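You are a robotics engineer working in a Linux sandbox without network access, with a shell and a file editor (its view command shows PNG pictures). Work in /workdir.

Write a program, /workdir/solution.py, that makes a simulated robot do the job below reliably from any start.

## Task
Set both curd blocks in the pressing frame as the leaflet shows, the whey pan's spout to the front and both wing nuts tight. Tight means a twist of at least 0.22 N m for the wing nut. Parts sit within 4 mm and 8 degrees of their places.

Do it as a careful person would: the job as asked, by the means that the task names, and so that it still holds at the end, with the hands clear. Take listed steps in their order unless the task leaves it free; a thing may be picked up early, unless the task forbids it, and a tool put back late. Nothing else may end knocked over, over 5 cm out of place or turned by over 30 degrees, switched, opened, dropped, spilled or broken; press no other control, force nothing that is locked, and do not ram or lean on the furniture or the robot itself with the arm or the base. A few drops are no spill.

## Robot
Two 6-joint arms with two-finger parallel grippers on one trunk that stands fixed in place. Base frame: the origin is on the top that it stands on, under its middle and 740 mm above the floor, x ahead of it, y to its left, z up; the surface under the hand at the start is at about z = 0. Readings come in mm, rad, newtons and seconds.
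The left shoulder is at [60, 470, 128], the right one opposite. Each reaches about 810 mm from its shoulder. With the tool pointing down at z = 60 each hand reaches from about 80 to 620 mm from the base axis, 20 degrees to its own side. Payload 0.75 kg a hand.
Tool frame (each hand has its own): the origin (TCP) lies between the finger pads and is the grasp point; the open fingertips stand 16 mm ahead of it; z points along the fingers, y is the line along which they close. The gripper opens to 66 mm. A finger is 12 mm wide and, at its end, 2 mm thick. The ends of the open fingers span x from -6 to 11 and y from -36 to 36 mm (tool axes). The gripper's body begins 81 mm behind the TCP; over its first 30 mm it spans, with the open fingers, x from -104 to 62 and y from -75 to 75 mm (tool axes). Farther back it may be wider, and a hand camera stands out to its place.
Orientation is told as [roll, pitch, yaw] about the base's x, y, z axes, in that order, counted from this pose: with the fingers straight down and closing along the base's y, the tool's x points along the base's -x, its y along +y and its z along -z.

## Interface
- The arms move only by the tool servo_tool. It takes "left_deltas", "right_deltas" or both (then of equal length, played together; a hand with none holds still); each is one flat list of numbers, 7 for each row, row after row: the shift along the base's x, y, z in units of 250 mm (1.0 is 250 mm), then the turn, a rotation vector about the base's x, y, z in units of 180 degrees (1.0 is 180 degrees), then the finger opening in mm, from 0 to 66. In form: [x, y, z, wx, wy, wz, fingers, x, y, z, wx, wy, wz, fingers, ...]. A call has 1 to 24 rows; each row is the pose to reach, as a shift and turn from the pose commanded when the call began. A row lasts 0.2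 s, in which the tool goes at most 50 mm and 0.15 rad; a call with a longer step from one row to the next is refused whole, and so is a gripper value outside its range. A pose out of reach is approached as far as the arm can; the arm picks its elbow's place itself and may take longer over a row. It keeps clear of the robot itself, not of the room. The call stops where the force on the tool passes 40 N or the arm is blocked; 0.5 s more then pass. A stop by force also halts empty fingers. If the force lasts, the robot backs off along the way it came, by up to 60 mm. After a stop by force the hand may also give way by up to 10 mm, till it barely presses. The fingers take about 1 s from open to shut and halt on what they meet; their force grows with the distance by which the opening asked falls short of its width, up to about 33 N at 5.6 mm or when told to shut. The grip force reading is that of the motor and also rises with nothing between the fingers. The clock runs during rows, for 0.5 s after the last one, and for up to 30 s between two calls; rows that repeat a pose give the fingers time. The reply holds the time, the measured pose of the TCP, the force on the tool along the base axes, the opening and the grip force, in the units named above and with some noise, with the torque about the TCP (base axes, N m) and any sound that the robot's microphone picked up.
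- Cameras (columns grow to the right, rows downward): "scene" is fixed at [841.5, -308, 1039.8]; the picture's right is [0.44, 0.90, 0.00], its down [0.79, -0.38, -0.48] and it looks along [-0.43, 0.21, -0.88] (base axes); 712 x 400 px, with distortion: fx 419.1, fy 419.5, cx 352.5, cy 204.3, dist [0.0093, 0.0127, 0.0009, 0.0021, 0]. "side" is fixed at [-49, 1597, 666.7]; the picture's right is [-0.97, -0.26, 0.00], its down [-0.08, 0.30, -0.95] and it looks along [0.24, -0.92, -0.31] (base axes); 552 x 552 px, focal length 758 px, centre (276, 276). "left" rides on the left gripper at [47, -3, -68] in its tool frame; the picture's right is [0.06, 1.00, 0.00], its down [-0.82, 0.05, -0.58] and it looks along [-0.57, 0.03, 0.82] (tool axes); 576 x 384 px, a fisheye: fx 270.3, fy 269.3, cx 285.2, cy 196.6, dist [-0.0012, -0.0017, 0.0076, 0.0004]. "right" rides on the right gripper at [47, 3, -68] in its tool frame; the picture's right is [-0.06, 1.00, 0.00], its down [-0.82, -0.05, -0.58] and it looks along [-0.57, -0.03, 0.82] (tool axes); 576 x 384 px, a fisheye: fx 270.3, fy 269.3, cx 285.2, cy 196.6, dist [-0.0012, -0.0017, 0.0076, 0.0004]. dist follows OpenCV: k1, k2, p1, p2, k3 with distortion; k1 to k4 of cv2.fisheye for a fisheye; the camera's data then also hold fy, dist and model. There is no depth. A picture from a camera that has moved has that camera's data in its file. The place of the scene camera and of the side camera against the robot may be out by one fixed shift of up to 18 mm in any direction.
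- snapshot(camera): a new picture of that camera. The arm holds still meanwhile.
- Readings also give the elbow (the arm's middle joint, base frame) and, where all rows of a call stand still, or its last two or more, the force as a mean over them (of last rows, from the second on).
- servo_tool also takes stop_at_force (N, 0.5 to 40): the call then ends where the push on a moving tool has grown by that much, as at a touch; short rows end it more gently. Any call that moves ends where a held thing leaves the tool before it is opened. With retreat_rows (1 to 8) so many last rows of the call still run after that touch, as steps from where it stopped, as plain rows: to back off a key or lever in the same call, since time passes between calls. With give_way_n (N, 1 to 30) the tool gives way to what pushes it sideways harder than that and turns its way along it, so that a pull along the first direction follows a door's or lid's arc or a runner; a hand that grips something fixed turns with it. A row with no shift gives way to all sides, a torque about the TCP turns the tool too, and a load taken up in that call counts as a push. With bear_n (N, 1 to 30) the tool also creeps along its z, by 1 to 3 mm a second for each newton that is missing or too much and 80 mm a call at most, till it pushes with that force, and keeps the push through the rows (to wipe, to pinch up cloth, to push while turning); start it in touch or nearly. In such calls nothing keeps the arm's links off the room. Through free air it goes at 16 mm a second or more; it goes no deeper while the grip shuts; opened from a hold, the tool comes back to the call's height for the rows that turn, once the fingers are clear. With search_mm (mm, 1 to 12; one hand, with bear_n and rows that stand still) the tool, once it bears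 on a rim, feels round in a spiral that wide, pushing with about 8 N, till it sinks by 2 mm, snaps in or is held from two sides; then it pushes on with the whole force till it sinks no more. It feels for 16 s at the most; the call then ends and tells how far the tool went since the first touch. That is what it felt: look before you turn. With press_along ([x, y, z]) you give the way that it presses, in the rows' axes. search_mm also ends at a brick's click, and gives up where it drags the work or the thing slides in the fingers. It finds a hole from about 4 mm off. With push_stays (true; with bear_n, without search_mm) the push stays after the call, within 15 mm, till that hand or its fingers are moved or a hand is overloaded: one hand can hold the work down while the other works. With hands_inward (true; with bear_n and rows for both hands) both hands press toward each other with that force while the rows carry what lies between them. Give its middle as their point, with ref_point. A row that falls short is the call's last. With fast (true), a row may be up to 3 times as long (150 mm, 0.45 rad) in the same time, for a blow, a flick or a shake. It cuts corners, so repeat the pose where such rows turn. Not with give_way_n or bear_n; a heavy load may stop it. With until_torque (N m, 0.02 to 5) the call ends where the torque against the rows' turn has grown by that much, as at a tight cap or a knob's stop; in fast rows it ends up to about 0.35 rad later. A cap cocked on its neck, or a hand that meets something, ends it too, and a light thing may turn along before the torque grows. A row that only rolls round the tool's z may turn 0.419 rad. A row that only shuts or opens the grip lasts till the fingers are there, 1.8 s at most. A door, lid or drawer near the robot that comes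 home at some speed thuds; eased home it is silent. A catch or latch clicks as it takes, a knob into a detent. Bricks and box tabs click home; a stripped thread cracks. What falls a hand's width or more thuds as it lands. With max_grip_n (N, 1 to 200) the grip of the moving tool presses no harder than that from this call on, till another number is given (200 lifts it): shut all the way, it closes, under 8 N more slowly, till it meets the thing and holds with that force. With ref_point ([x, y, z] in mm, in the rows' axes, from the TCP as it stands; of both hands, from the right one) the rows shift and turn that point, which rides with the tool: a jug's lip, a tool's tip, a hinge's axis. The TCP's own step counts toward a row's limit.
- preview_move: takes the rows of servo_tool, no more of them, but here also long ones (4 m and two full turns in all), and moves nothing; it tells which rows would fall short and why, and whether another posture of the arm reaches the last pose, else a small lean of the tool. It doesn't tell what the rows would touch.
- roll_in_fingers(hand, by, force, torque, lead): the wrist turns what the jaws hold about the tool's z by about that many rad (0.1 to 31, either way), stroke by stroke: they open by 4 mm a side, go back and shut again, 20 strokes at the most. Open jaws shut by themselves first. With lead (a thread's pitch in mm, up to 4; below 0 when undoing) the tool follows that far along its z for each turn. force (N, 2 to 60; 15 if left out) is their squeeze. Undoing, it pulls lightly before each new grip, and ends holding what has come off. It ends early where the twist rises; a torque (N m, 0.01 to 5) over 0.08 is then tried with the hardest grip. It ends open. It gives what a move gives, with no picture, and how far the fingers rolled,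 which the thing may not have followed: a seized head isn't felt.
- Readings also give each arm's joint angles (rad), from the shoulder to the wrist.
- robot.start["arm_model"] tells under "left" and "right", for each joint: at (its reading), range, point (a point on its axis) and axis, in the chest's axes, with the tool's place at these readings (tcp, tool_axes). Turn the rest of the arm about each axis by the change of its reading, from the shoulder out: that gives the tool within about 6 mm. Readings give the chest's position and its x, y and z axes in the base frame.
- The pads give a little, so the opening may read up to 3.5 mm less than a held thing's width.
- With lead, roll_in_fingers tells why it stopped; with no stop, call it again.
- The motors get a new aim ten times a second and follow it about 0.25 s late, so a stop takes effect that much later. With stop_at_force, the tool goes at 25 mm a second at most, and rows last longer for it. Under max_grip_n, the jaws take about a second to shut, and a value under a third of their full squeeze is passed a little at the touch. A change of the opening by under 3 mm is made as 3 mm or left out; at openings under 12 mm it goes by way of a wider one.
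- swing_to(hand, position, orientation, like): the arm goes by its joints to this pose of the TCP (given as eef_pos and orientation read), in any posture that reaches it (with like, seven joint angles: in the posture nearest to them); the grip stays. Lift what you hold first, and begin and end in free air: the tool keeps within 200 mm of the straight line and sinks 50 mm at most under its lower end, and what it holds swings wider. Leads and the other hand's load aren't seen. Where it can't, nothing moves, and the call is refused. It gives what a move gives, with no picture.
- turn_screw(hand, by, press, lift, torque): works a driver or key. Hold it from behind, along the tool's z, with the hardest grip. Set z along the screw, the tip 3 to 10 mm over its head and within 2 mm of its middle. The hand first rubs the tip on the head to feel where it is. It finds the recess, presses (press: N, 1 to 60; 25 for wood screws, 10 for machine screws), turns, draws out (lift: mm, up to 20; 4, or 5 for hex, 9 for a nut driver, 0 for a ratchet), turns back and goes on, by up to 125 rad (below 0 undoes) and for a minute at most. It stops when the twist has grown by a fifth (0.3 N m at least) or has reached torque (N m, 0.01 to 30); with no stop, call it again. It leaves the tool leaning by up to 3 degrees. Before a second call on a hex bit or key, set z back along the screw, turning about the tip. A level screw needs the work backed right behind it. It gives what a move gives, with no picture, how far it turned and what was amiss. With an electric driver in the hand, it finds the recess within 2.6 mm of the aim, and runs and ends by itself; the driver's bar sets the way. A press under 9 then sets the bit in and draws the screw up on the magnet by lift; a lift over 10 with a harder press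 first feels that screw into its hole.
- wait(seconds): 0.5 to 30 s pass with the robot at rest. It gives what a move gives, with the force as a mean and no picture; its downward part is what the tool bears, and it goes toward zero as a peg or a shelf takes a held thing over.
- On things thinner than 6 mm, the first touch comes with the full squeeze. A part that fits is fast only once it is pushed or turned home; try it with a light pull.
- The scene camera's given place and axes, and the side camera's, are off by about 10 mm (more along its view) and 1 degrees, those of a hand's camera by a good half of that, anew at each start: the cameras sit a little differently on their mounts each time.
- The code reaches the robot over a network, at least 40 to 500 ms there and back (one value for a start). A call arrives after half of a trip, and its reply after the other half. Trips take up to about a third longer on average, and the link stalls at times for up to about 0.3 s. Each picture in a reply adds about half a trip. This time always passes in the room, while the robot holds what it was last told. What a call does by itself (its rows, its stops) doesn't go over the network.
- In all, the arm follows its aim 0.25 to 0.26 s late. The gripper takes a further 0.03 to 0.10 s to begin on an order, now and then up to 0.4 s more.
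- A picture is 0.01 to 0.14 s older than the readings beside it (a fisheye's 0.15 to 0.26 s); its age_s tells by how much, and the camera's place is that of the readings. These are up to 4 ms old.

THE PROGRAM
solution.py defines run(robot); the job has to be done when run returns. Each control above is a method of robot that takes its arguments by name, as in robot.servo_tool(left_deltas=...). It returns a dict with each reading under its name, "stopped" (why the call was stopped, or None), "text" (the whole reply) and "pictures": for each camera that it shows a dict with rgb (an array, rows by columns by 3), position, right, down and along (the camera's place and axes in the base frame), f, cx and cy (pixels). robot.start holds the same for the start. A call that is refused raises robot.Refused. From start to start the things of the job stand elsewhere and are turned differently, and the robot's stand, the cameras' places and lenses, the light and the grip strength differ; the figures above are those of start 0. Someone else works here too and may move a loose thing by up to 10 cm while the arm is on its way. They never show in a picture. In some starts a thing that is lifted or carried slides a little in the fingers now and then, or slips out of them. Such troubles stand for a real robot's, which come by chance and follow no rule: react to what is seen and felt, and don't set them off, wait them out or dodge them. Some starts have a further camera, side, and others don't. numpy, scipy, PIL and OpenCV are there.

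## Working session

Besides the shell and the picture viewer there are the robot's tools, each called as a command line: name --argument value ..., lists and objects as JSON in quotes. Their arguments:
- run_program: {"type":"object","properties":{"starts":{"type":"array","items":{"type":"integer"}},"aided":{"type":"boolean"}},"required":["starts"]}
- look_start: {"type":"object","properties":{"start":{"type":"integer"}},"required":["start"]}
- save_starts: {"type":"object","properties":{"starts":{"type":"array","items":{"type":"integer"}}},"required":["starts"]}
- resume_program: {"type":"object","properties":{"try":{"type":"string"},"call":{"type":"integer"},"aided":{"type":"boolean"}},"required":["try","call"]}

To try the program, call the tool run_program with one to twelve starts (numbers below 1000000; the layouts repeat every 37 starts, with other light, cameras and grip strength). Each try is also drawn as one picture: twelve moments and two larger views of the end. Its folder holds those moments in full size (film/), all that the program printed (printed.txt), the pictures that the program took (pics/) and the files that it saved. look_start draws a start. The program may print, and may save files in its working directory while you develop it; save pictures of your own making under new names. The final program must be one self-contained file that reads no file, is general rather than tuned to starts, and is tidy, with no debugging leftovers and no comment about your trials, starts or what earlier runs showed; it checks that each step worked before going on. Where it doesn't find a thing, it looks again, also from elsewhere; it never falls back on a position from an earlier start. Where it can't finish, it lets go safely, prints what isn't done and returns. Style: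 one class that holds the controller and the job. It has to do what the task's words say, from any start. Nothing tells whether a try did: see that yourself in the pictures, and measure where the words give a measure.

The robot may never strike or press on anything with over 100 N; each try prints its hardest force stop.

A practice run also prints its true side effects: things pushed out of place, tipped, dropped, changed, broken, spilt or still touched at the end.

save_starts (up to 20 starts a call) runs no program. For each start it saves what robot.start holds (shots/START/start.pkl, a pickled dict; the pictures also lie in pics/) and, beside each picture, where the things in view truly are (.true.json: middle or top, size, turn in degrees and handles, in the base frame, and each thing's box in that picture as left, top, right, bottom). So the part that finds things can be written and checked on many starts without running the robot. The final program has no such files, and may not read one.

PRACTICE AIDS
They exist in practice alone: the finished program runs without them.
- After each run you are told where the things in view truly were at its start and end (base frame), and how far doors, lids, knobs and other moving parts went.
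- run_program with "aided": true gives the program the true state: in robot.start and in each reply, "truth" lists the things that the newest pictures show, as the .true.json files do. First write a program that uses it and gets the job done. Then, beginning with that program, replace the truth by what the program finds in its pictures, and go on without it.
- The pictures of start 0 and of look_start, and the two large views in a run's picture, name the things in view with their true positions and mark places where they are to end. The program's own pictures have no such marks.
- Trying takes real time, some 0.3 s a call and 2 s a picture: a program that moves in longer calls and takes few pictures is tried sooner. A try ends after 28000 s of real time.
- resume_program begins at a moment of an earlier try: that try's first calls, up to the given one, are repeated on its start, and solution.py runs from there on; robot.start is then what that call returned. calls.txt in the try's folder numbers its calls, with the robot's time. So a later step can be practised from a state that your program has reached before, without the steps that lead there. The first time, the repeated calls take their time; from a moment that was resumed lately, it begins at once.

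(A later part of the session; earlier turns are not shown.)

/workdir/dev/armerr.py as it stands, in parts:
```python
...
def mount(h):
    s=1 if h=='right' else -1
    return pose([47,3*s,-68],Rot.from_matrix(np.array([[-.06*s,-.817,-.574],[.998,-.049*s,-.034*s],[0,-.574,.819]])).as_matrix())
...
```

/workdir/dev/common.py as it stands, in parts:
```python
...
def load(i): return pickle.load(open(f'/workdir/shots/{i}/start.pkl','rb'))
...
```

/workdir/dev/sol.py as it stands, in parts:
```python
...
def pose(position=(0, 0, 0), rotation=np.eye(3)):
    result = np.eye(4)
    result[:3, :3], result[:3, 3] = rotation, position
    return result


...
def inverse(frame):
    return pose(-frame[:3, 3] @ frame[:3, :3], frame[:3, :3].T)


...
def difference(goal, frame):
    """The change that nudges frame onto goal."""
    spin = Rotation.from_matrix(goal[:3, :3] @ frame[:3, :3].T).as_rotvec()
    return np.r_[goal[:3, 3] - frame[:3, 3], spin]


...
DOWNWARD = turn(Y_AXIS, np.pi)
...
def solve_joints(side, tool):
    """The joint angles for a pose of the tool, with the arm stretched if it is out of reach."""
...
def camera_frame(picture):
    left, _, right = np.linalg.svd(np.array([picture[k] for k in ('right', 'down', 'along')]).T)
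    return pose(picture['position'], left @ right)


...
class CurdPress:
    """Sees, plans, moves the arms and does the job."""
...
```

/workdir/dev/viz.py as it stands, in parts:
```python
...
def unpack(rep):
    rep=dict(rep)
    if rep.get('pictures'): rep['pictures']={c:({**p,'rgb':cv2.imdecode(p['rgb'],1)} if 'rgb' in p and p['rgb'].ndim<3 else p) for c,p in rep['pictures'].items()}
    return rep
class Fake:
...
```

```bash
cd /workdir/dev; cat build.py rec.py ex5.py look.py tr.sh t31.py t23.py; cat up1.py up2.py; ls ../runs
```

```text
# python build.py            -> dev/sol.py
# python build.py final      -> solution.py (clean)
# python build.py rec ex5 [more] [@run:call]  -> solution.py with hooks (and a checkpoint to resume from)
import glob,sys,pickle,base64,zlib
src=''.join(open(f).read() for f in sorted(glob.glob('/workdir/src/[0-9]_*.py')))
open('/workdir/dev/sol.py','w').write(src)
if len(sys.argv)>1:
    extra=''
    for a in sys.argv[1:]:
        if a[0]=='@':
            run,call=a[1:].split(':');pts=pickle.load(open(glob.glob(f'/workdir/runs/{run}*/notes.pkl')[0],'rb'))[1]
            extra+='\nRESUME=(%d,%r)\n'%(int(call),base64.b64encode(zlib.compress(pts[int(call)])))
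        elif a!='final': extra+='\n\n'+open('/workdir/dev/'+a+'.py').read()
    open('/workdir/solution.py','w').write(src+extra)
import pickle, traceback
class Recorder:
    def __init__(s,robot): s.r=robot;s.start=robot.start;s.Refused=robot.Refused;s.log=[('start',{},robot.start)]
    def __getattr__(s,name):
        def call(**kw):
            rep=getattr(s.r,name)(**kw);s.log.append((name,kw,rep));return rep
        return call
    def save(s):
        for n,kw,rep in s.log:
            for c,p in list(rep.get('pictures',{}).items()):
                if 'rgb' in p: rep['pictures'][c]={**p,'rgb':cv2.imencode('.png',p['rgb'])[1]}
        pickle.dump(s.log,open('log.pkl','wb'))
import time as _time
np.set_printoptions(precision=1,suppress=True,linewidth=200)
LINES=[]
def say(*a): LINES.append(' '.join(str(x) for x in a))
def both(*a): say(*a);print(*a)
class Dev(CurdPress):
    k=0;first=0;cur=None
    def n(s): return s.first+len(s.robot.log)-1
    def survey(s):
        if not s.first: super().survey();both(s.n(),'frame',s.pose_of(s.frame)[:2,3],'%.0f'%np.degrees(heading(s.pose_of(s.frame))))
    def look(s,arm,watched=None):
        shot=super().look(arm,watched);s.mark(shot,watched);return shot
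    def mark(s,shot,watched):
        s.robot.notes[s.n()]=dict(state=s.state.copy(),poses=[(t.kind,s.pose_of(t)) for t in s.known()],cam=s.pose_of(shot.arm.camera),tool=s.pose_of(shot.arm),
            out=[(o.item.kind,o.support,s.linearise(shot,o)[0].astype(np.float32),o.found.astype(np.float32),o.normals.astype(np.float32),o.score.astype(np.float32)) for o in shot.seen.values()])
        txt='';w=watched or (s.cur and s.cur.thing)
        if w:
            txt='%s sup %.2f'%(w.kind,s.support(shot,w))
            if s.cur and s.cur.thing is w:
                T=inverse(s.seat_pose(s.cur.seat))@s.pose_of(w);txt+=' rel %s lean %.1f yaw %.1f'%(T[:3,3],np.degrees(lean(T)),np.degrees(wrapped(heading(T),np.pi)))
                if s.cur.arm.load: d=difference(s.local_pose(w),inverse(s.cur.grip.tool));txt+=' inhand %s %s'%(-d[:3],-np.degrees(d[3:]))
        say('  ',s.n(),'look',shot.arm.side[0],txt,'|',' '.join('%s%.0f'%(o.item.kind[:2],o.support*100) for o in shot.seen.values()))
    def try_patch(s,shot,thing,spots):
        old=None if thing.base is None else s.pose_of(thing)[:3,3];r=super().try_patch(shot,thing,spots)
        if r and old is not None: (both if s.cur else say)(s.n(),'refound',thing.kind,old,'->',s.pose_of(thing)[:3,3],'lean %.0f'%np.degrees(lean(s.pose_of(thing))))
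        return r
    def glide(s,arm,goal,pace=12,**k):
        r=super().glide(arm,goal,pace,**k);d=difference(s.pose_of(arm),goal)
        say('  ',s.n(),'glide err',d[:3],np.degrees(d[3:]),'F',arm.force,'w',arm.opening,r or '');return r
    def roll(s,arm,angle,opening,*a,**k):
        r=super().roll(arm,angle,opening,*a,**k)
        say('  ',s.n(),'roll q6 %.3f'%arm.joints[5],a,'tool',(inverse(s.pose_of(s.frame))@s.pose_of(arm))[:3,3],'F',arm.force,'T %.2f %.2f %.2f'%tuple(arm.torque),'w',arm.opening,r);return r
    def take_readings(s,rep):
        super().take_readings(rep)
        ex=[l for l in rep.get('text','').split('\n') if not l.startswith(('left_','right_','chest','clock','left joints allow','right joints allow'))]
        if ex: (say if 'torque grew' in str(ex) else both)(s.n(),'TEXT',' / '.join(ex)[:330])
    def set_fingers(s,arm,opening,**k):
        r=super().set_fingers(arm,opening,**k);say('  ',s.n(),'fingers',opening,'->',arm.opening,'F',arm.force);return r
    def take(s,plan):
        s.cur=plan;say(s.n(),'TAKE',plan.thing.kind,plan.arm.side,'tilt %.0f cost %.1f'%(np.degrees(plan.grip.tilt),plan.cost),'relay' if plan.seat.on is None else '',s.pose_of(plan.thing)[:3,3])
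        r=super().take(plan)
        if not r: both(s.n(),'take failed',plan.thing.kind)
        return r
    def put(s,plan):
        s.cur=plan;say(s.n(),'PUT',(plan.arm.leads[1:3]*1e3).ravel());r=super().put(plan)
        if not r: both(s.n(),'put failed',plan.thing.kind)
        return r
    def release(s,plan):
        r=super().release(plan)
        if not r: both(s.n(),'not seated',plan.thing.kind)
        return r
    def catch_thread(s,plan):
        r=super().catch_thread(plan)
        if not r: both(s.n(),'not caught')
        return r
    def stroke(s,arm,step):
        r=super().stroke(arm,step)
        if r: both(s.n(),'tight',arm.side,'gap %.1f'%(s.local_pose(s.cur.thing)[2,3]-BAR_TOP) if s.cur else '')
        return r
    def lose(s,thing): both(s.n(),'LOST',thing.kind,s.pose_of(thing)[:3,3]);super().lose(thing)
    def install(s,kind,*a,**k):
        s.k+=1
        if s.k<=len(s.installed): return s.installed[s.k-1]
        s.checkpoint(kind);return super().install(kind,*a,**k)
    def tighten(s,arm,nut):
        if getattr(nut,'tight',0): return
        s.checkpoint('tighten');r=super().tighten(arm,nut);nut.tight=1;return r
    def checkpoint(s,tag):
        d={k:v for k,v in s.__dict__.items() if k not in('robot','cur','k','first')};s.robot.points[s.n()]=pickle.dumps(d);say(s.n(),'CHECKPOINT',tag)
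RESUME=None
def make(r):
    if RESUME is None: return Dev(r)
    import base64,zlib
    c=Dev.__new__(Dev);c.__dict__.update(pickle.loads(zlib.decompress(base64.b64decode(RESUME[1]))));c.robot=r;c.first=RESUME[0]
    for t in c.things: t.shape=SHAPES[t.kind]
    if 'upgrade' in globals(): upgrade(c)
    return c
def run(robot):
    r=Recorder(robot);r.notes={};r.points={};c=make(r);t0=_time.process_time()
    try: c.run()
    except Exception: traceback.print_exc();say(traceback.format_exc())
    c.checkpoint('end');print('calls',c.n(),'cpu %.0f'%(_time.process_time()-t0))
    open('trace.txt','w').write('\n'.join(LINES));pickle.dump((r.notes,r.points),open('notes.pkl','wb'));r.save()
# python look.py run n1 n2 ... [s=scale] [crop=x0,y0,x1,y1] : draws the fits of these looks
from viz import *
import sys,glob
opt=dict(a.split('=') for a in sys.argv[2:] if '=' in a);sc=float(opt.get('s',1));ims=[]
for a in [a for a in sys.argv[1:] if '=' not in a]:
    if '_' in a:
        run='/workdir/runs/'+a.replace('_','_start');log=pickle.load(open(run+'/log.pkl','rb'));notes,pts=pickle.load(open(run+'/notes.pkl','rb'));first=max(pts)-(len(log)-1);continue
    n=int(a)
    name,kw,rep=log[n-first];im=unpack(rep)['pictures'][kw['camera']]['rgb']
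    if sc!=1: im=cv2.resize(im,None,fx=sc,fy=sc,interpolation=cv2.INTER_CUBIC)
    if n in notes and 'raw' not in opt:
        for kind,sup,px,found,nor,score in notes[n]['out']:
            for u,w,d in zip(px,score,((px-found)*nor).sum(1)): cv2.circle(im,tuple(int(x) for x in((u+.5)*sc-.5)*8),6,(255,0,0) if w<.25 else (0,255,0) if abs(d)<1 else (255,0,255),-1,cv2.LINE_AA,3)
    im=np.ascontiguousarray(im[::-1,::-1])
    if 'crop' in opt: x0,y0,x1,y1=(int(int(v)*sc) for v in opt['crop'].split(','));im=np.ascontiguousarray(im[y0:y1,x0:x1])
    cv2.putText(im,str(n),(5,18),0,.6,(255,255,0),2);ims.append(im)
save('look',tile(ims,int(opt.get('cols',2 if len(ims)>1 else 1))))
#!/bin/bash
# tr.sh run_start from to [width]
awk -v a=$2 -v b=$3 '{n=$1+0} n>=a&&n<=b' /workdir/runs/${1/_/_start}/trace.txt | sed 's/stops so far: [^/]*//; s/  */ /g; s/\[ /[/g; s/ \]/]/g' | grep -v 'TEXT *$' | cut -c1-${4:-150}
# per move statistics
import sys,glob,re
for d in sorted(glob.glob('/workdir/runs/'+sys.argv[1]+'*'),key=lambda d:int(d.split('start')[1])):
    L=open(d+'/trace.txt').read().split('\n');out=[];cur=None
    def flush(n):
        if cur: out.append('%s%s%s%s(%s):%d%s'%('~'*cur['relay'],cur['k'][:2],cur['a'][0].upper(),cur['t'] if cur['t']!='0' else '',cur['c'],n-cur['n'],cur['f']))
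    for l in L:
        m=re.match(r'(\d+) TAKE (\w+) (\w+) tilt (\d+) cost ([\d.]+)',l)
        if m: flush(int(m[1]));cur=dict(n=int(m[1]),k=m[2],a=m[3],t=m[4],c=m[5],relay='relay' in l,f='')
        m=re.match(r'(\d+) CHECKPOINT (tighten|end)',l)
        if m: flush(int(m[1]));cur=None
        if cur:
            for key,ch in(('take failed','T'),('put failed','P'),('not seated','S'),('LOST','L'),('not caught','C'),('passed its limit','F'),('out of reach','R')):
                if key in l and ch not in cur['f'][-1:]: cur['f']+=ch
        if re.match(r'\d+ tight',l): out.append('TIGHT')
    print(d.split('start')[1]+':',' '.join(out))
from viz import *
import glob,sol,sys
def restore(run,n):
    notes,pts=pickle.load(open(glob.glob('/workdir/runs/'+run+'*/notes.pkl')[0],'rb'))
    c=CurdPress.__new__(CurdPress);c.__dict__.update(pickle.loads(pts[n]));c.robot=None
    for t in c.things: t.shape=SHAPES[t.kind]
    return c
def setarm(a,q): a.reading=chain(a.side,q)[6];a.joints=q
if __name__=='__main__':
    c=restore('015',445);bar=[t for t in c.things if t.kind=='bar'][0]
    seat=Record(on=c.frame,place=shift(z=136),entry=31,drop=1,play=1)
    p=c.plan([bar],seat);print(p.arm.side,p.cost,np.degrees(np.pi-lean(p.grip.tool)),p.seat is seat)
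    T=shift(z=46)@c.seat_pose(seat)@turn(Z_AXIS,p.end)@p.grip.tool;setarm(p.arm,solve_joints(p.arm.side,T)-c.joint_errors(p.arm));print(p.arm.joints)
    c.admit(bar,inverse(p.grip.tool),p.arm,np.zeros(6));p.arm.load=bar;p.arm.opening=36
    c.go=lambda arm,tool,**k: print(tool,solve_joints(arm.side,tool))
    t=time.time();print(c.post_witness(p.arm).side,time.time()-t)
def upgrade(c):
    for t in c.installed:
        z={'pan':20,'guide':24,'mould':24,'curd':28,'follower':74,'spring':86,'pad':118}.get(t.kind)
        if z is not None:
            T=c.local_pose(t);c.admit(t,shift(*T[:2,3],z)@turn(Z_AXIS,heading(T)),t.parent,(1,1,.3,.003,.003,.01*bool(t.shape.period)))
def upgrade(c):
    for a in c.arms: a.leads=LEADS.copy();a.lead_doubt=LEAD_DOUBT[:,None]**2*np.eye(2);c.rise(a)
def probe(c,arm,nut):
    c.checkpoint('probe');out=[]
    for k in range(40):
        c.roll(arm,solve_joints(arm.side,arm.aim)[5]+.025,FORK_OPENING)
        if abs(arm.torque[2])>1.3: break
    c.roll(arm,arm.joints[5]-.3,FORK_OPENING);c.set_fingers(arm,66);c.look(arm,nut);c.lift(arm,40);c.look(arm,nut)
    raise Stuck('probe done')
Dev.probe=probe
002_start1
004_start0
005_start0
006_start0
007_start0
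007_start4
008_start5
009_start5
010_start4
011_start1
012_start10
012_start2
012_start3
012_start6
012_start7
012_start8
012_start9
013_start0
014_start0
014_start3
015_start0
016_start0
017_start0
017_start3
017_start7
018_start0
019_start1
019_start14
019_start17
019_start2
019_start3
019_start31
019_start4
019_start5
019_start6
019_start7
019_start8
019_start9
020_start0
021_start0
```

```bash
cd /workdir/dev; export OPENBLAS_NUM_THREADS=1; python t31.py 019; cat t29.py t30.py t32.py viz.py; ls ../runs/019_start9; grep -h "TEXT" ../runs/019_*/trace.txt | sed 's/^[0-9]* TEXT//; s/[-0-9.]\+/#/g' | sort | uniq -c | sort -rn | cut -c1-330 | head -20
```

```text
1: paL16(1.8):72 guL24(1.0):119P guR8(0.3):24 moR16(0.3):22 moR(0.1):27 cuR16(1.5):24 cuR(1.0):23S cuR8(3.3):58T
2: paL16(1.9):35 guL16(1.0):33 moR8(0.3):30 moR8(0.1):23 cuR16(1.6):28S cuR16(1.6):30 cuR(2.8):15T cuR8(1.3):26T cuR8(1.3):26T cuR8(1.3):26T cuR8(1.3):56T
3: paL8(1.3):36 guL(0.1):23 moR32(1.0):6T moR32(1.1):33 moR32(1.2):36 ~cuR(0.0):25PL ~cuR(0.0):29 cuL(1.0):25S cuR32(2.7):31P cuL(1.0):29S cuL(2.9):15T cuL8(1.5):22T cuL8(1.6):4T
4: paL8(1.5):38 guL(0.1):49 moR32(0.8):35 moR32(1.1):35 ~cuR(0.0):23 cuL(1.0):23 cuR16(2.0):26 foL(0.4):32S foL(0.4):63L
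5: paL8(1.3):34 guL(0.1):31 moR32(1.1):25 moR(1.1):30 ~cuR(0.0):26 cuL(1.0):30 cuR8(1.9):40S cuL8(3.2):13T cuL8(3.1):8T cuL8(3.1):8T cuL8(3.2):8T cuL8(3.1):10T cuL8(3.1):10T cuL8(3.1):11T
6: paL16(2.0):27 guR8(0.6):47 moR16(0.3):23 moR8(0.1):24 cuR16(1.6):21 cuR(1.0):26S ~cuR40(3.5):8T cuR24(4.0):10T cuR16(3.5):55T
7: paL16(1.9):34 guL24(1.1):111 moR8(0.2):28 moR8(0.1):26 cuR16(1.6):24S cuR16(1.6):24 cuR8(3.1):66T
8: paL8(1.2):12L paL8(1.2):28 guL(0.1):53 moL24(0.8):37 moR32(1.1):39 ~cuR(0.0):28 cuL(1.0):31 cuR16(2.0):38 foL16(0.9):39 foR32(1.3):31 spL8(0.3):46L spL16(0.5):55T
9: paR16(1.5):26 guL16(1.3):117P guR24(0.9):27 moR8(0.1):26 moR(0.1):24 cuR(1.0):22 cuR(1.0):21 foR(0.4):32 foR(0.4):21 spR(0.1):21 spR(0.1):22 paL16(0.4):27 paL32(1.3):36 baL24(1.1):35 nuR(0.1):32 TIGHT nuR(1.2):49R
14: ~paL24(2.3):22 paR8(1.3):25 guL24(1.0):128P guR(0.1):32 moR8(0.3):22 moR8(0.1):24 cuR16(1.6):20 cuR(1.0):22 foR16(0.7):23 foR(0.4):22 spR16(0.3):38P spR16(0.3):20 spR(0.1):23 paL16(0.7):36 paL32(1.3):34 baL32(1.3):28 nuR(0.1):203FCPL
17: paL8(1.3):43 ~guR16(1.6):27 guL(0.1):66 moR32(1.0):8T moR32(1.0):25 moR32(1.3):37 ~cuR(0.0):22 cuL(1.0):28 cuR16(2.0):28 foL(0.4):36S foL(0.4):35 foR8(1.3):28S foL8(0.8):40S foL8(1.1):32S foL24(0.9):69L
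31: 
from viz import *
import sys
log=readlog(sys.argv[1].replace('_','_start'))
for n in range(int(sys.argv[2]),int(sys.argv[3])+1):
    name,kw,rep=log[n]
    if name=='snapshot': continue
    side='left' if 'left_deltas' in kw else 'right';R=np.reshape(kw.get(side+'_deltas',np.zeros(7)),(-1,7))
    print(n,name,len(R),'rows',(R[[0,len(R)//2,-1],:3]*250).round(1).tolist(),(R[-1,3:6]*180).round(1),'pos',np.array(rep[side+'_eef_pos']),'F',rep[side+'_wrist_force'],'T',rep[side+'_torque'],rep[side+'_grip_width'],rep['clock'])
    ex=[l for l in rep.get('text','').split('\n') if not l.startswith(('left_','right_','chest','clock','left joints allow','right joints allow','stops so'))]
    if ex: print('    ',ex)
# joint-level replay of aims: lead after each call and motion
from viz import *
import sys
def replay(run):
    log=readlog(run.replace('_','_start'));aim={};out=[];q={}
    for n,(name,kw,rep) in enumerate(log):
        if name=='snapshot': continue
        for side in SHOULDERS:
            rd=pose(rep[side+'_eef_pos'],Rotation.from_euler('xyz',rep[side+'_orientation']).as_matrix())@DOWNWARD;qq=solve_joints(side,rd)
            if name=='swing_to' and kw['hand']==side: aim[side]=pose(kw['position'],Rotation.from_euler('xyz',kw['orientation']).as_matrix())@DOWNWARD
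            if side+'_deltas' in kw and side in aim:
                R=np.reshape(kw[side+'_deltas'],(-1,7));rows=np.array([solve_joints(side,nudged(aim[side],r[:6]*ROW_UNITS)) for r in R]);a0=solve_joints(side,aim[side])
                aim[side]=nudged(aim[side],R[-1,:6]*ROW_UNITS)
                out.append(Record(n=n,side=side,q0=q[side],q=qq,a0=a0,rows=rows,w=rep[side+'_grip_width'],F=np.array(rep[side+'_wrist_force']),clock=rep['clock']))
                if rep['stopped'] or 'out of reach' in rep['text']: del aim[side]
            q[side]=qq
    return out
if __name__=='__main__':
    np.set_printoptions(precision=1,suppress=True,linewidth=200,sign=' ',floatmode='fixed')
    f=lambda v:' '.join('%6.1f'%x for x in v*1e3)
    for r in replay(sys.argv[1]):
        if int(sys.argv[2])<=r.n<=int(sys.argv[3]): J=[0,1,2,4];print(r.n,'%2d'%len(r.rows),'cmdlead',f((r.rows[-1]-r.q0)[J]),'| moved',f((r.q-r.q0)[J]),'| lead',f((r.rows[-1]-r.q)[J]))
    print(r.q)
from viz import *
import sys
run='/workdir/runs/'+sys.argv[1].replace('_','_start');notes,pts=pickle.load(open(run+'/notes.pkl','rb'))
for n in map(int,sys.argv[3:]):
    P=notes[n]['poses'];F=P[0][1];s=str(n)+' frame %s %s'%(F[:3,3],np.degrees(difference(F,np.eye(4))[3:]))
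    for k,T in P+[('tool',notes[n]['tool'])]:
        if k in sys.argv[2].split(','): d=difference(inverse(F)@T,np.eye(4));s+=' %s %s %s'%(k,d[:3],np.degrees(d[3:]) if k!='tool' else '')
    print(s)
from sol import *
import pickle,time
np.set_printoptions(precision=2,suppress=True,linewidth=190)
KIND={'whey pan':'pan','mould guide':'guide','baby mould':'mould','curd block':'curd','mould follower':'follower','press spring':'spring','spring pad':'pad','pressing bar':'bar','wing nut':'nut','leaflet':'leaflet'}
def save(n,im): cv2.imwrite('/workdir/tmp/'+n+'.png',np.ascontiguousarray(im[:,:,::-1]) if im.ndim==3 else im)
def tile(ims,cols):
    ims=list(ims)
    while len(ims)%cols: ims.append(ims[0]*0)
    return np.vstack([np.hstack(ims[r:r+cols]) for r in range(0,len(ims),cols)])
PAL=np.array([(0,110,0),(220,160,80),(130,130,130),(0,0,255),(255,255,255),(255,255,120),(255,0,0),(60,0,60),(255,120,0),(0,0,0),(0,0,0)],np.float32)
def classes(shot): return np.clip(np.einsum('khw,kc->hwc',shot.likely/shot.likely.sum(0),PAL),0,255).astype(np.uint8)
def draw(c,shot,outlines=None,sc=1,base=None,flip=True):
    im=(shot.lens['rgb'] if base is None else base).copy()
    m=cv2.resize(shot.open.astype(np.uint8),im.shape[1::-1],interpolation=cv2.INTER_NEAREST);im[(m==0),0]=np.minimum(im[m==0,0].astype(int)+35,255)
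    if sc!=1: im=cv2.resize(im,None,fx=sc,fy=sc,interpolation=cv2.INTER_CUBIC)
    outlines=list(shot.seen.values()) if outlines is None else outlines;T=[]
    for o in outlines:
        if o.item.kind!='arm' and o.item.base is None: continue
        px=c.linearise(shot,o)[0];miss=((px-o.found)*o.normals).sum(1)
        for u,w,d in zip(px,o.score,miss): cv2.circle(im,tuple(int(x) for x in((u+.5)*sc-.5)*8),7,(255,0,0) if w<.25 else (0,255,0) if abs(d)<1 else (255,0,255),-1,cv2.LINE_AA,3)
        T.append((px.mean(0)*sc,'%s %.2f'%(o.item.kind[:2],o.support)))
    H,W=im.shape[:2]
    if flip: im=np.ascontiguousarray(im[::-1,::-1])
    for u,t in T: cv2.putText(im,t,(int(W-u[0])+10,int(H-u[1])-10) if flip else (int(u[0]),int(u[1])),0,.4,(255,255,0),1)
    return im
def errors(c,truth):
    out=[]
    for t in c.known():
        T=c.pose_of(t);m=carry(T,t.shape.middle);tr=[np.array(x['centre']) for x in truth if KIND.get(x['name'])==t.kind]
        e=min((m-x for x in tr),key=np.linalg.norm) if tr else m
        out.append('%s(%.0f,%.0f)'%(t.kind[:3],e[0],e[1]))
    return ' '.join(out)
def readlog(run):
    log=pickle.load(open(f'/workdir/runs/{run}/log.pkl','rb'))
    return log
def unpack(rep):
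    rep=dict(rep)
    if rep.get('pictures'): rep['pictures']={c:({**p,'rgb':cv2.imdecode(p['rgb'],1)} if 'rgb' in p and p['rgb'].ndim<3 else p) for c,p in rep['pictures'].items()}
    return rep
class Fake:
    class Refused(Exception): pass
    def __init__(s,start): s.start=start
    def snapshot(s,camera): return s.rep
def true_pose(t):
    k=KIND[t['name']];T=shift(*t['centre'][:2],t['foot_top_z'][0])@turn(Z_AXIS,np.radians(t['yaw']+90))
    return k,T@shift(17) if k=='pan' else T
SURV=['011_start1']+['012_start%d'%i for i in(2,3,6,7,8,9,10)]
calls.txt
film
film.png
log.pkl
notes.pkl
pics
printed.txt
solution.py
trace.txt
     95  stops so far: #, the hardest at # N
     17  right hand out of reach, approached as far as the arm can: row # (row #: the arm is stretched; short by # mm and # rad)
      4  stopped in row # (left hand): the held thing left the tool; the commanded pose is now the measured one
      1  stops so far: #, the hardest at # N / stopped in row # (right hand): the held thing left the tool; the commanded pose is now the measured one
      1  stops so far: #, the hardest at # N / stopped in row # (right hand): the force on the tool passed its limit at # N (the readings are from after the stop); the commanded pose is now the measured one
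      1  stopped in row # (right hand): the torque grew by the amount asked; the commanded pose is now the measured one
      1  stopped in row # (right hand): the held thing left the tool; the commanded pose is now the measured one
```

View /workdir/start0/pics/000_scene.png

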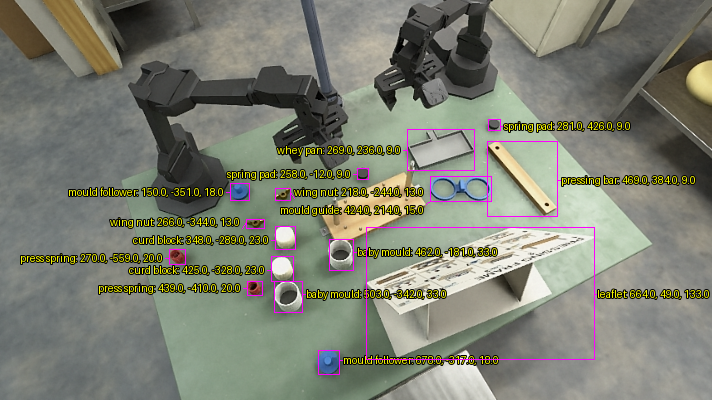

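```bash
cd /workdir/dev; export OPENBLAS_NUM_THREADS=1; grep -n "TAKE" ../runs/019_start9/trace.txt | head -4; ./tr.sh 019_9 58 100 170
```

```text
13:27 TAKE pan right tilt 16 cost 1.5  [162.3 147.7   0. ]
36:53 TAKE guide left tilt 16 cost 1.3  [316.  206.1  -0. ]
147:170 TAKE guide right tilt 24 cost 0.9  [199.7 150.8  -0.1]
169:197 TAKE mould right tilt 8 cost 0.1  [384.3 -82.8   0.1]
 59 look l guide sup 0.96 rel [51.6 294.7 -23.3] lean 0.4 yaw -1.6 | fr99 ba100 gu96 pa98
 60 glide err [0.2 0.4 -0.6] [0.2 0.1 -0.] F [1.3 -1.4 2.3] w 26.0 
 61 fingers 0 -> 11.0 F [3.6 -1.5 11.]
 62 glide err [0.9 -0.1 0.8] [-0.3 -0.5 0.1] F [-0.6 0.1 -3.7] w 11.0 
 63 look l guide sup 0.98 rel [52.4 295.7 8.4] lean 0.8 yaw -1.7 inhand [0.1 -0. 1.7] [-0.1 0.2 -0.1] | fr99 ba100 gu98
63 PUT [-19.4 18.1 -6.2 7.9]
 66 look l guide sup 0.97 rel [-1.6 -12.8 257.6] lean 26.0 yaw -6.9 inhand [0.2 -0.1 1.8] [0.1 0.3 -0.] | fr98 le97 pa93 ba100 gu97 mo100 mo90 cu98 cu89 fo100 sp83 sp90 n
 68 look l guide sup 0.95 rel [-1.3 2.5 23.8] lean 0.7 yaw 0.1 inhand [0.1 -0.1 1.8] [-0.1 0.3 -0.1] | fr100 pa90 gu95 cu96 nu92
 69 glide err [-0.6 0.9 -5.1] [0.8 0. -0.1] F [-0.3 -3.5 6.7] w 11.0 
 70 look l guide sup 0.89 rel [-1.4 3.8 13.1] lean 1.3 yaw -0.0 inhand [0.3 -0.1 1.9] [-0.1 0.7 -0.1] | fr100 pa95 gu89 cu100
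 71 glide err [-0.3 -0.1 2.3] [-0.1 0.2 -0.3] F [0.4 -1.4 -2.1] w 11.0 
 72 look l guide sup 0.90 rel [-1.1 2.1 20.1] lean 0.5 yaw -0.3 inhand [0.4 -0.1 2.] [-0.1 1. -0.2] | fr99 pa91 gu90 cu96 nu100
 73 glide err [0.8 -1. 2.8] [-0.4 0. -0.2] F [-3.3 12.3 -1.5] w 11.0 
 74 look l guide sup 0.88 rel [0.4 1.1 20.5] lean 0.2 yaw -0.3 inhand [0.4 -0. 2.] [-0.1 1.1 -0.2] | fr99 pa85 gu88 cu100 nu100
 75 glide err [-0.4 0.9 -0.2] [0.2 0.1 0.2] F [-3.5 11. -1.5] w 11.0 
 76 look l guide sup 0.92 rel [-0.9 3.1 17.5] lean 0.5 yaw 0.3 inhand [0.5 -0. 2.] [-0.2 1.3 -0.2] | fr99 pa92 gu92 cu95 nu100
 77 glide err [-0.1 0. -0.6] [0. 0.1 0.1] F [-2.5 8.9 -1.2] w 11.0 
 78 look l guide sup 0.91 rel [-0.8 2.2 17.5] lean 0.4 yaw 0.1 inhand [0.5 -0. 2.1] [-0.2 1.4 -0.2] | fr99 pa92 gu91 cu92 nu100
 79 glide err [-0.7 1.1 -1.8] [0.4 0.3 0.1] F [-2.6 11.1 -1.1] w 11.0 
 80 look l guide sup 0.90 rel [-0.9 3.7 16.] lean 0.8 yaw 0.1 inhand [0.5 -0. 2.1] [-0.2 1.5 -0.2] | fr99 pa97 gu90 cu90 nu100
 81 glide err [-0.2 -0.6 -2.5] [0.1 0.3 0.2] F [-3.4 10. -0.6] w 11.0 
 82 look l guide sup 0.90 rel [-0.7 2. 15.3] lean 0.5 yaw 0.2 inhand [0.5 -0. 2.1] [-0.2 1.5 -0.2] | fr99 pa90 gu90 cu95 nu100
 83 glide err [-0.1 0.5 -1.] [0.5 -0.1 -0.2] F [1.9 -8.5 9.1] w 11.7 
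 84 look l guide sup 0.92 rel [-0.4 4.4 7.2] lean 5.2 yaw 0.5 inhand [0.3 1.4 2.4] [-4.7 1.6 -0.8] | fr100 pa92 gu92
 85 glide err [1.4 0.1 7.3] [-0.4 -0.3 -0.] F [2.7 -10.9 2.7] w 11.7 
 86 look l guide sup 0.89 rel [0.2 1.5 14.7] lean 0.4 yaw 0.0 inhand [0.3 1.4 2.3] [-4.9 1.5 -0.7] | fr100 pa83 gu89 cu94 nu92
 87 glide err [-0.8 -0.4 3.4] [-0.1 0.1 0.1] F [-3. 9.8 -1.1] w 11.3 
 88 look l guide sup 0.94 rel [-1.1 1. 21.7] lean 2.9 yaw -0.3 inhand [0.3 0.5 2.3] [-1.9 1.2 -0.3] | fr99 pa83 gu94 cu97 cu71 nu90
 89 glide err [0.8 0.1 3.4] [-0.3 -0. -0.1] F [-2.5 11.1 -1.6] w 11.3 
 90 look l guide sup 0.93 rel [-0.1 1.8 21.2] lean 0.2 yaw 0.0 inhand [0.3 0.5 2.3] [-1.9 1.2 -0.3] | fr99 pa86 gu93 cu97 nu81
 91 glide err [0.6 -0.3 3.3] [-0.3 -0.1 -0.1] F [-0.7 3.4 0.] w 11.3 
 92 look l guide sup 0.95 rel [0.3 1.8 21.2] lean 0.2 yaw 0.0 inhand [0.3 0.5 2.3] [-1.8 1.2 -0.3] | fr99 pa84 gu95 cu94 nu85
 93 glide err [-0.7 0.3 0.1] [-0.1 0.3 0.] F [-3.5 11.2 -1.6] w 11.3 
 94 look l guide sup 0.96 rel [-1.1 2.7 17.7] lean 0.4 yaw 0.1 inhand [0.3 0.5 2.3] [-1.8 1.2 -0.2] | fr100 pa92 gu96 cu93 nu100
 95 glide err [-0.3 -0.2 -0.5] [0.1 0.2 0.2] F [-2.7 12.5 -1.4] w 11.3 
 96 look l guide sup 0.95 rel [-0.7 2.4 17.2] lean 0.3 yaw 0.2 inhand [0.3 0.5 2.3] [-1.7 1.2 -0.2] | fr99 pa89 gu95 cu90 nu95
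 97 glide err [-0.3 0.7 -2.1] [0.3 0.3 0.1] F [-1.7 7.1 -1.] w 11.3 
 98 look l guide sup 0.93 rel [-1. 3.2 15.5] lean 0.5 yaw 0.2 inhand [0.3 0.5 2.3] [-1.7 1.2 -0.2] | fr100 pa96 gu93 cu100 nu100
 99 glide err [-0.5 -0.3 1.1] [0. 0.1 0.2] F [-2.1 11.4 -1.6] w 11.3 
 100 look l guide sup 0.95 rel [-0.7 2.3 18.9] lean 0.3 yaw 0.2 inhand [0.3 0.4 2.3] [-1.7 1.2 -0.3] | fr99 pa89 gu95 cu97 nu95
```

```bash
cd /workdir/dev; export OPENBLAS_NUM_THREADS=1; cat > t33.py <<'E'
from viz import *
import sys
run='/workdir/runs/'+sys.argv[1].replace('_','_start');notes,pts=pickle.load(open(run+'/notes.pkl','rb'));log=pickle.load(open(run+'/log.pkl','rb'))
c=CurdPress(Fake(unpack(log[0][2])));a=c.arms[sys.argv[2]=='right']
for n in range(int(sys.argv[3]),int(sys.argv[4])+1):
    name,kw,rep=log[n]
    if name=='snapshot':
        r=camera_frame(rep['pictures'][a.side])@inverse(a.mount);N=notes[n];P=dict(N['poses'][::-1])
        print(n,'snap',r[:3,3],'tool',N['tool'][:3,3],'frame',P['frame'][:3,3],'pan',P['pan'][:3,3],'slack',N['state'][a.slack]*1e3)
    else: print(n,'move',np.array(rep[a.side+'_eef_pos']))
E
python t33.py 019_9 left 72 82;  python t30.py 019_9 69 99
```

```text
72 snap [262.38 -87.67  68.11] tool [259.28 -86.48  69.34] frame [264.74 -88.81   0.01] pan [265.5  -88.91  19.43] slack [-2.57  1.32  0.36 -5.35 -3.21 -1.11]
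73 move [263.4 -90.8  68.8]
74 snap [263.76 -88.54  68.44] tool [260.64 -87.41  69.73] frame [264.73 -88.82   0.02] pan [265.47 -88.97  19.41] slack [-2.62  1.23  0.33 -5.14 -3.34 -0.89]
75 move [262.2 -88.9  65.7]
76 snap [262.4  -86.81  65.51] tool [259.36 -85.72  66.71] frame [264.72 -88.85   0.02] pan [265.47 -88.99  19.4 ] slack [-2.49  1.33  0.37 -5.2  -3.69 -0.85]
77 move [262.4 -89.7  65.4]
78 snap [262.85 -87.38  65.3 ] tool [259.46 -86.45  66.62] frame [264.72 -88.87   0.03] pan [265.47 -89.01  19.4 ] slack [-2.83  1.17  0.26 -5.6  -3.66 -1.1 ]
79 move [262.1 -88.5  64. ]
80 snap [262.7  -86.09  63.77] tool [259.34 -85.16  65.1 ] frame [264.72 -88.88   0.03] pan [265.47 -89.01  19.39] slack [-2.73  1.16  0.22 -5.68 -3.6  -1.45]
81 move [262.6 -90.2  63.3]
82 snap [262.75 -87.75  63.14] tool [259.51 -86.74  64.39] frame [264.71 -88.89   0.03] pan [265.47 -89.03  19.4 ] slack [-2.6   1.23  0.3  -5.39 -3.49 -0.99]
69  4 cmdlead    5.2  -19.7   40.8  -39.3 | moved    1.7   -0.6   36.1  -29.5 | lead    3.5  -19.1    4.7   -9.8
71  4 cmdlead   -2.6  -72.9    8.4  -21.5 | moved   -0.3  -20.1   16.0  -15.1 | lead   -2.3  -52.8   -7.7   -6.5
73  4 cmdlead   -3.3  -10.9   -5.7  -11.5 | moved    0.0   -2.0    3.7   -9.0 | lead   -3.3   -8.9   -9.3   -2.5
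75  4 cmdlead   -4.1   -9.2   -5.0    3.9 | moved   -2.3    1.8    6.8    4.2 | lead   -1.8  -11.0  -11.8   -0.4
77  4 cmdlead   -2.7  -13.5   -7.0  -12.7 | moved   -0.3   -0.7    2.7   -6.5 | lead   -2.4  -12.9   -9.7   -6.2
79  4 cmdlead   -2.6  -14.9   -5.8   -0.6 | moved   -0.6    0.6    3.4    2.8 | lead   -2.0  -15.5   -9.3   -3.4
81  4 cmdlead   -2.6  -18.3   -6.0  -14.1 | moved    0.3    4.0   -5.1   -5.2 | lead   -2.9  -22.3   -0.9   -8.8
83  7 cmdlead   -3.4  -23.8   41.8  -40.3 | moved   -2.4   -2.7   34.9  -28.6 | lead   -1.0  -21.0    6.8  -11.7
85  4 cmdlead    9.8 -151.2  185.3 -174.0 | moved    7.7 -107.9  182.8 -166.6 | lead    2.0  -43.3    2.4   -7.4
87  4 cmdlead   -0.4  -13.6  -27.8   24.7 | moved    0.5   -0.0  -25.5   30.1 | lead   -0.9  -13.6   -2.3   -5.5
89  4 cmdlead   -4.5   47.9 -118.7  100.0 | moved   -1.4   55.6 -105.4   94.9 | lead   -3.1   -7.7  -13.3    5.1
91  4 cmdlead   -3.1   -4.6  -14.7    6.8 | moved   -0.2    2.4   -4.6    3.7 | lead   -3.0   -7.0  -10.1    3.2
93  4 cmdlead   -3.1   -4.1  -11.6    4.2 | moved   -0.2    4.0    2.3    0.4 | lead   -2.9   -8.0  -13.9    3.8
95  4 cmdlead   -2.9   -6.4  -16.2    5.6 | moved   -0.3    8.8  -14.9    9.9 | lead   -2.7  -15.2   -1.2   -4.3
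97  4 cmdlead   -2.9  -15.9   -2.3   -3.0 | moved    0.0    0.4    4.4   -0.3 | lead   -2.9  -16.4   -6.7   -2.6
99  4 cmdlead   -3.0  -17.2   -7.9   -1.9 | moved   -1.4   -1.1   -7.8    4.3 | lead   -1.6  -16.0   -0.1   -6.2
[ 0.9 -0.0  1.8 -0.0  1.4  1.2]
```

```bash
cd /workdir/dev; export OPENBLAS_NUM_THREADS=1; cat > t34.py <<'E'
from viz import *
import sys
run='/workdir/runs/'+sys.argv[1].replace('_','_start');log=pickle.load(open(run+'/log.pkl','rb'))
c=CurdPress(Fake(unpack(log[0][2])));a=c.arms[sys.argv[2]=='right'];last=None
print(a.mount[:3,3]);k=0
for n in range(int(sys.argv[3]),int(sys.argv[4])+1):
    name,kw,rep=log[n]
    if name=='snapshot':
        if kw['camera']!=a.side or last is None: continue
        if not k: print([x for x in rep if x!='pictures'],rep['text'],{x:v for x,v in rep['pictures'][a.side].items() if x!='rgb'})
        k=1
        r=camera_frame(rep['pictures'][a.side])@inverse(a.mount);d=difference(r,last);dq=solve_joints(a.side,r)-solve_joints(a.side,last)
        print(n,'base',d[:3],'tool',d[:3]@last[:3,:3],'rot',d[3:]*1e3,'dq',dq*1e3,'q',solve_joints(a.side,last).round(1),'F',F)
    else:
        last=pose(rep[a.side+'_eef_pos'],Rotation.from_euler('xyz',rep[a.side+'_orientation']).as_matrix())@DOWNWARD;F=rep[a.side+'_wrist_force']
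E
python t34.py 019_9 left 15 100 | cut -c1-900
```

```text
[ 46.94  -1.74 -68.79]
['stopped', 'text', 'taken'] taken {'position': array([326.5, 339.9, 366.5]), 'right': array([0.38, 0.92, 0.01]), 'down': array([ 0.84, -0.36,  0.4 ]), 'along': array([ 0.38, -0.14, -0.92]), 'f': 270.3, 'cx': 285.2, 'cy': 196.6, 'fy': 269.3, 'dist': array([-0.  , -0.  ,  0.01,  0.  ]), 'model': 'fisheye', 'age_s': 0.195}
18 base [-0.37  0.17 -0.48] tool [ 0.31 -0.01  0.55] rot [1.3  0.59 1.  ] dq [-0.4  -1.08  3.14  0.68 -0.97 -1.28] q [-0.4  0.1  1.3  0.   2.   0. ] F [-5.4, 2.4, -4.4]
19 base [-0.36  0.16 -0.48] tool [ 0.3  -0.01  0.54] rot [1.18 0.48 0.97] dq [-0.38 -1.13  3.17  0.62 -1.09 -1.25] q [-0.4  0.1  1.3  0.   2.   0. ] F [-5.4, 2.4, -4.4]
21 base [ 0.48  0.01 -0.02] tool [-0.46 -0.09 -0.07] rot [ 0.49 -0.13  0.1 ] dq [-0.51  1.43 -1.63  0.36 -0.03 -0.55] q [ 0.2 -0.   1.4 -0.   1.9  0. ] F [6.8, 0.6, 2.5]
23 base [-0.62  0.37 -0.14] tool [0.68 0.03 0.28] rot [0.86 0.06 0.67] dq [-0.43 -2.13  2.09  0.54  0.5  -1.01] q [-0.5 -0.5  1.8 -0.   2.  -0. ] F [4.0, -1.4, 2.2]
25 base [-1.12  1.02 -0.3 ] tool [ 1.2  -0.81  0.54] rot [ 1.92  2.03 -0.37] dq [-1.69 -2.92  4.5  -1.8   0.79 -1.65] q [-1.3 -0.1  1.5 -0.   1.9 -0. ] F [-0.9, 4.8, -2.1]
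27 base [-0.97  0.69 -0.24] tool [ 1.07 -0.34  0.46] rot [ 1.   -0.07  0.83] dq [-1.08 -4.08  6.53  0.31 -1.71 -1.87] q [-0.9  0.2  1.2 -0.   2.   0. ] F [-4.9, 5.2, -5.3]
57 base [ 0.16 -0.17 -0.17] tool [-0.21 -0.17  0.12] rot [ 0.95 -0.24  0.87] dq [-0.38  1.07 -0.99  0.6   0.09 -1.53] q [-0.7  0.2  1.7 -0.2  1.5 -0.6] F [-4.1, 3.3, -0.2]
59 base [-0.26  0.62 -1.22] tool [-0.07  0.62  1.24] rot [ 1.56 -0.57  0.13] dq [ 0.04  0.48  3.76  1.37 -3.77 -0.17] q [-0.7  0.3  1.7 -0.2  1.3 -0.6] F [1.6, -1.9, 2.6]
63 base [-0.1   0.08  0.17] tool [ 0.14  0.08 -0.14] rot [1.35 0.4  0.59] dq [-0.31 -0.01 -0.57  0.69  1.51 -1.53] q [-0.7  0.3  1.8 -0.2  1.3 -0.6] F [-0.6, 0.1, -3.7]
66 base [ 0.67  2.14 -0.61] tool [ 0.43 -2.28 -0.15] rot [3.16 0.14 0.2 ] dq [  2.1  -13.08  24.65  -0.11  -8.68  -0.66] q [-1.3  0.6  0.5  0.3  1.4  1.9] F [-2.1, 10.3, -6.7]
68 base [ 0.23  2.52 -0.29] tool [ 0.14 -2.53  0.34] rot [3.66 0.78 0.18] dq [  1.43 -13.44  26.7    0.22  -9.5   -1.39] q [-1.3  0.9  0.6  0.3  1.5  1.8] F [-1.9, 9.4, -1.1]
70 base [-0.03  2.32  0.01] tool [-0.03 -2.32 -0.01] rot [4.56 1.19 1.72] dq [ 0.94 -9.49 18.02  0.14 -3.46 -1.79] q [-1.3  0.9  0.6  0.3  1.5  1.8] F [-0.3, -3.5, 6.7]
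72 base [ 0.28  2.23 -0.19] tool [ 0.21 -2.24  0.22] rot [2.84 0.9  1.57] dq [  1.46 -10.43  20.41   0.04  -6.72  -2.  ] q [-1.3  0.9  0.7  0.3  1.5  1.8] F [0.4, -1.4, -2.1]
74 base [ 0.36  2.26 -0.36] tool [ 0.25 -2.27  0.4 ] rot [3.85 0.57 0.34] dq [ 1.46 -9.64 19.5   0.5  -6.06 -0.58] q [-1.3  0.9  0.7  0.3  1.5  1.8] F [-3.3, 12.3, -1.5]
76 base [ 0.2   2.09 -0.19] tool [ 0.15 -2.09  0.22] rot [2.7  0.39 1.48] dq [ 1.12 -9.79 19.3   0.52 -6.42 -2.26] q [-1.3  0.9  0.7  0.3  1.5  1.8] F [-3.5, 11.0, -1.5]
78 base [ 0.45  2.32 -0.1 ] tool [ 0.41 -2.32  0.19] rot [3.34 1.64 0.63] dq [ 2.01 -9.92 18.98 -0.7  -5.59 -0.17] q [-1.3  0.9  0.7  0.3  1.5  1.8] F [-2.5, 8.9, -1.2]
80 base [ 0.6   2.41 -0.23] tool [ 0.51 -2.41  0.38] rot [ 4.21  1.09 -0.03] dq [ 2.06 -9.51 18.75 -0.01 -5.29  0.63] q [-1.3  0.9  0.7  0.3  1.5  1.8] F [-2.6, 11.1, -1.1]
82 base [ 0.15  2.45 -0.16] tool [ 0.11 -2.45  0.16] rot [3.06 0.2  0.36] dq [  1.13 -12.31  24.07   0.79  -8.61  -1.74] q [-1.3  0.9  0.7  0.3  1.5  1.8] F [-3.4, 10.0, -0.6]
84 base [ 0.27  2.29 -0.04] tool [ 0.24 -2.3   0.1 ] rot [3.22 0.4  0.79] dq [ 1.3  -9.96 19.13  0.61 -5.84 -1.27] q [-1.3  0.9  0.7  0.3  1.4  1.8] F [1.9, -8.5, 9.1]
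86 base [ 0.44  2.11 -0.18] tool [ 0.4  -2.12  0.08] rot [2.86 1.15 0.46] dq [ 1.83 -6.69 12.69 -0.37 -3.22  0.56] q [-1.3  0.8  0.9  0.3  1.3  1.8] F [2.7, -10.9, 2.7]
88 base [ 0.26  2.13 -0.24] tool [ 0.21 -2.15  0.09] rot [ 3.85 -0.39  0.96] dq [ 0.9  -6.52 12.82  1.6  -2.52 -0.94] q [-1.3  0.8  0.9  0.3  1.3  1.8] F [-3.0, 9.8, -1.1]
90 base [ 0.42  2.22 -0.08] tool [ 0.39 -2.22  0.07] rot [4.19 0.7  2.29] dq [ 1.48 -6.82 12.88  0.58 -1.54 -1.32] q [-1.3  0.9  0.7  0.3  1.4  1.8] F [-2.5, 11.1, -1.6]
92 base [ 0.41  2.09 -0.34] tool [ 0.3  -2.11  0.33] rot [3.01 0.3  1.26] dq [ 1.41 -7.81 15.76  0.71 -4.81 -1.26] q [-1.3  0.9  0.7  0.3  1.4  1.8] F [-0.7, 3.4, 0.0]
94 base [ 0.45  2.35 -0.19] tool [ 0.39 -2.36  0.21] rot [4.57 0.33 1.26] dq [ 1.49 -7.53 14.72  0.95 -2.65 -0.56] q [-1.3  0.9  0.7  0.3  1.4  1.8] F [-3.5, 11.2, -1.6]
96 base [ 0.38  2.51 -0.24] tool [ 0.31 -2.52  0.24] rot [ 2.98 -0.22  0.04] dq [  1.44 -11.12  21.9    1.19  -8.02  -0.87] q [-1.3  0.9  0.7  0.3  1.4  1.8] F [-2.7, 12.5, -1.4]
98 base [ 0.09  2.35 -0.34] tool [ 0.   -2.36  0.26] rot [2.56 0.87 0.73] dq [  1.24 -10.46  20.77   0.1   -7.47  -1.58] q [-1.3  0.9  0.7  0.3  1.4  1.8] F [-1.7, 7.1, -1.0]
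100 base [ 0.41  2.65 -0.09] tool [ 0.39 -2.66  0.09] rot [3.9  1.2  0.23] dq [  1.93 -10.55  20.    -0.11  -5.63   0.17] q [-1.3  0.9  0.7  0.3  1.4  1.8] F [-2.1, 11.4, -1.6]
```

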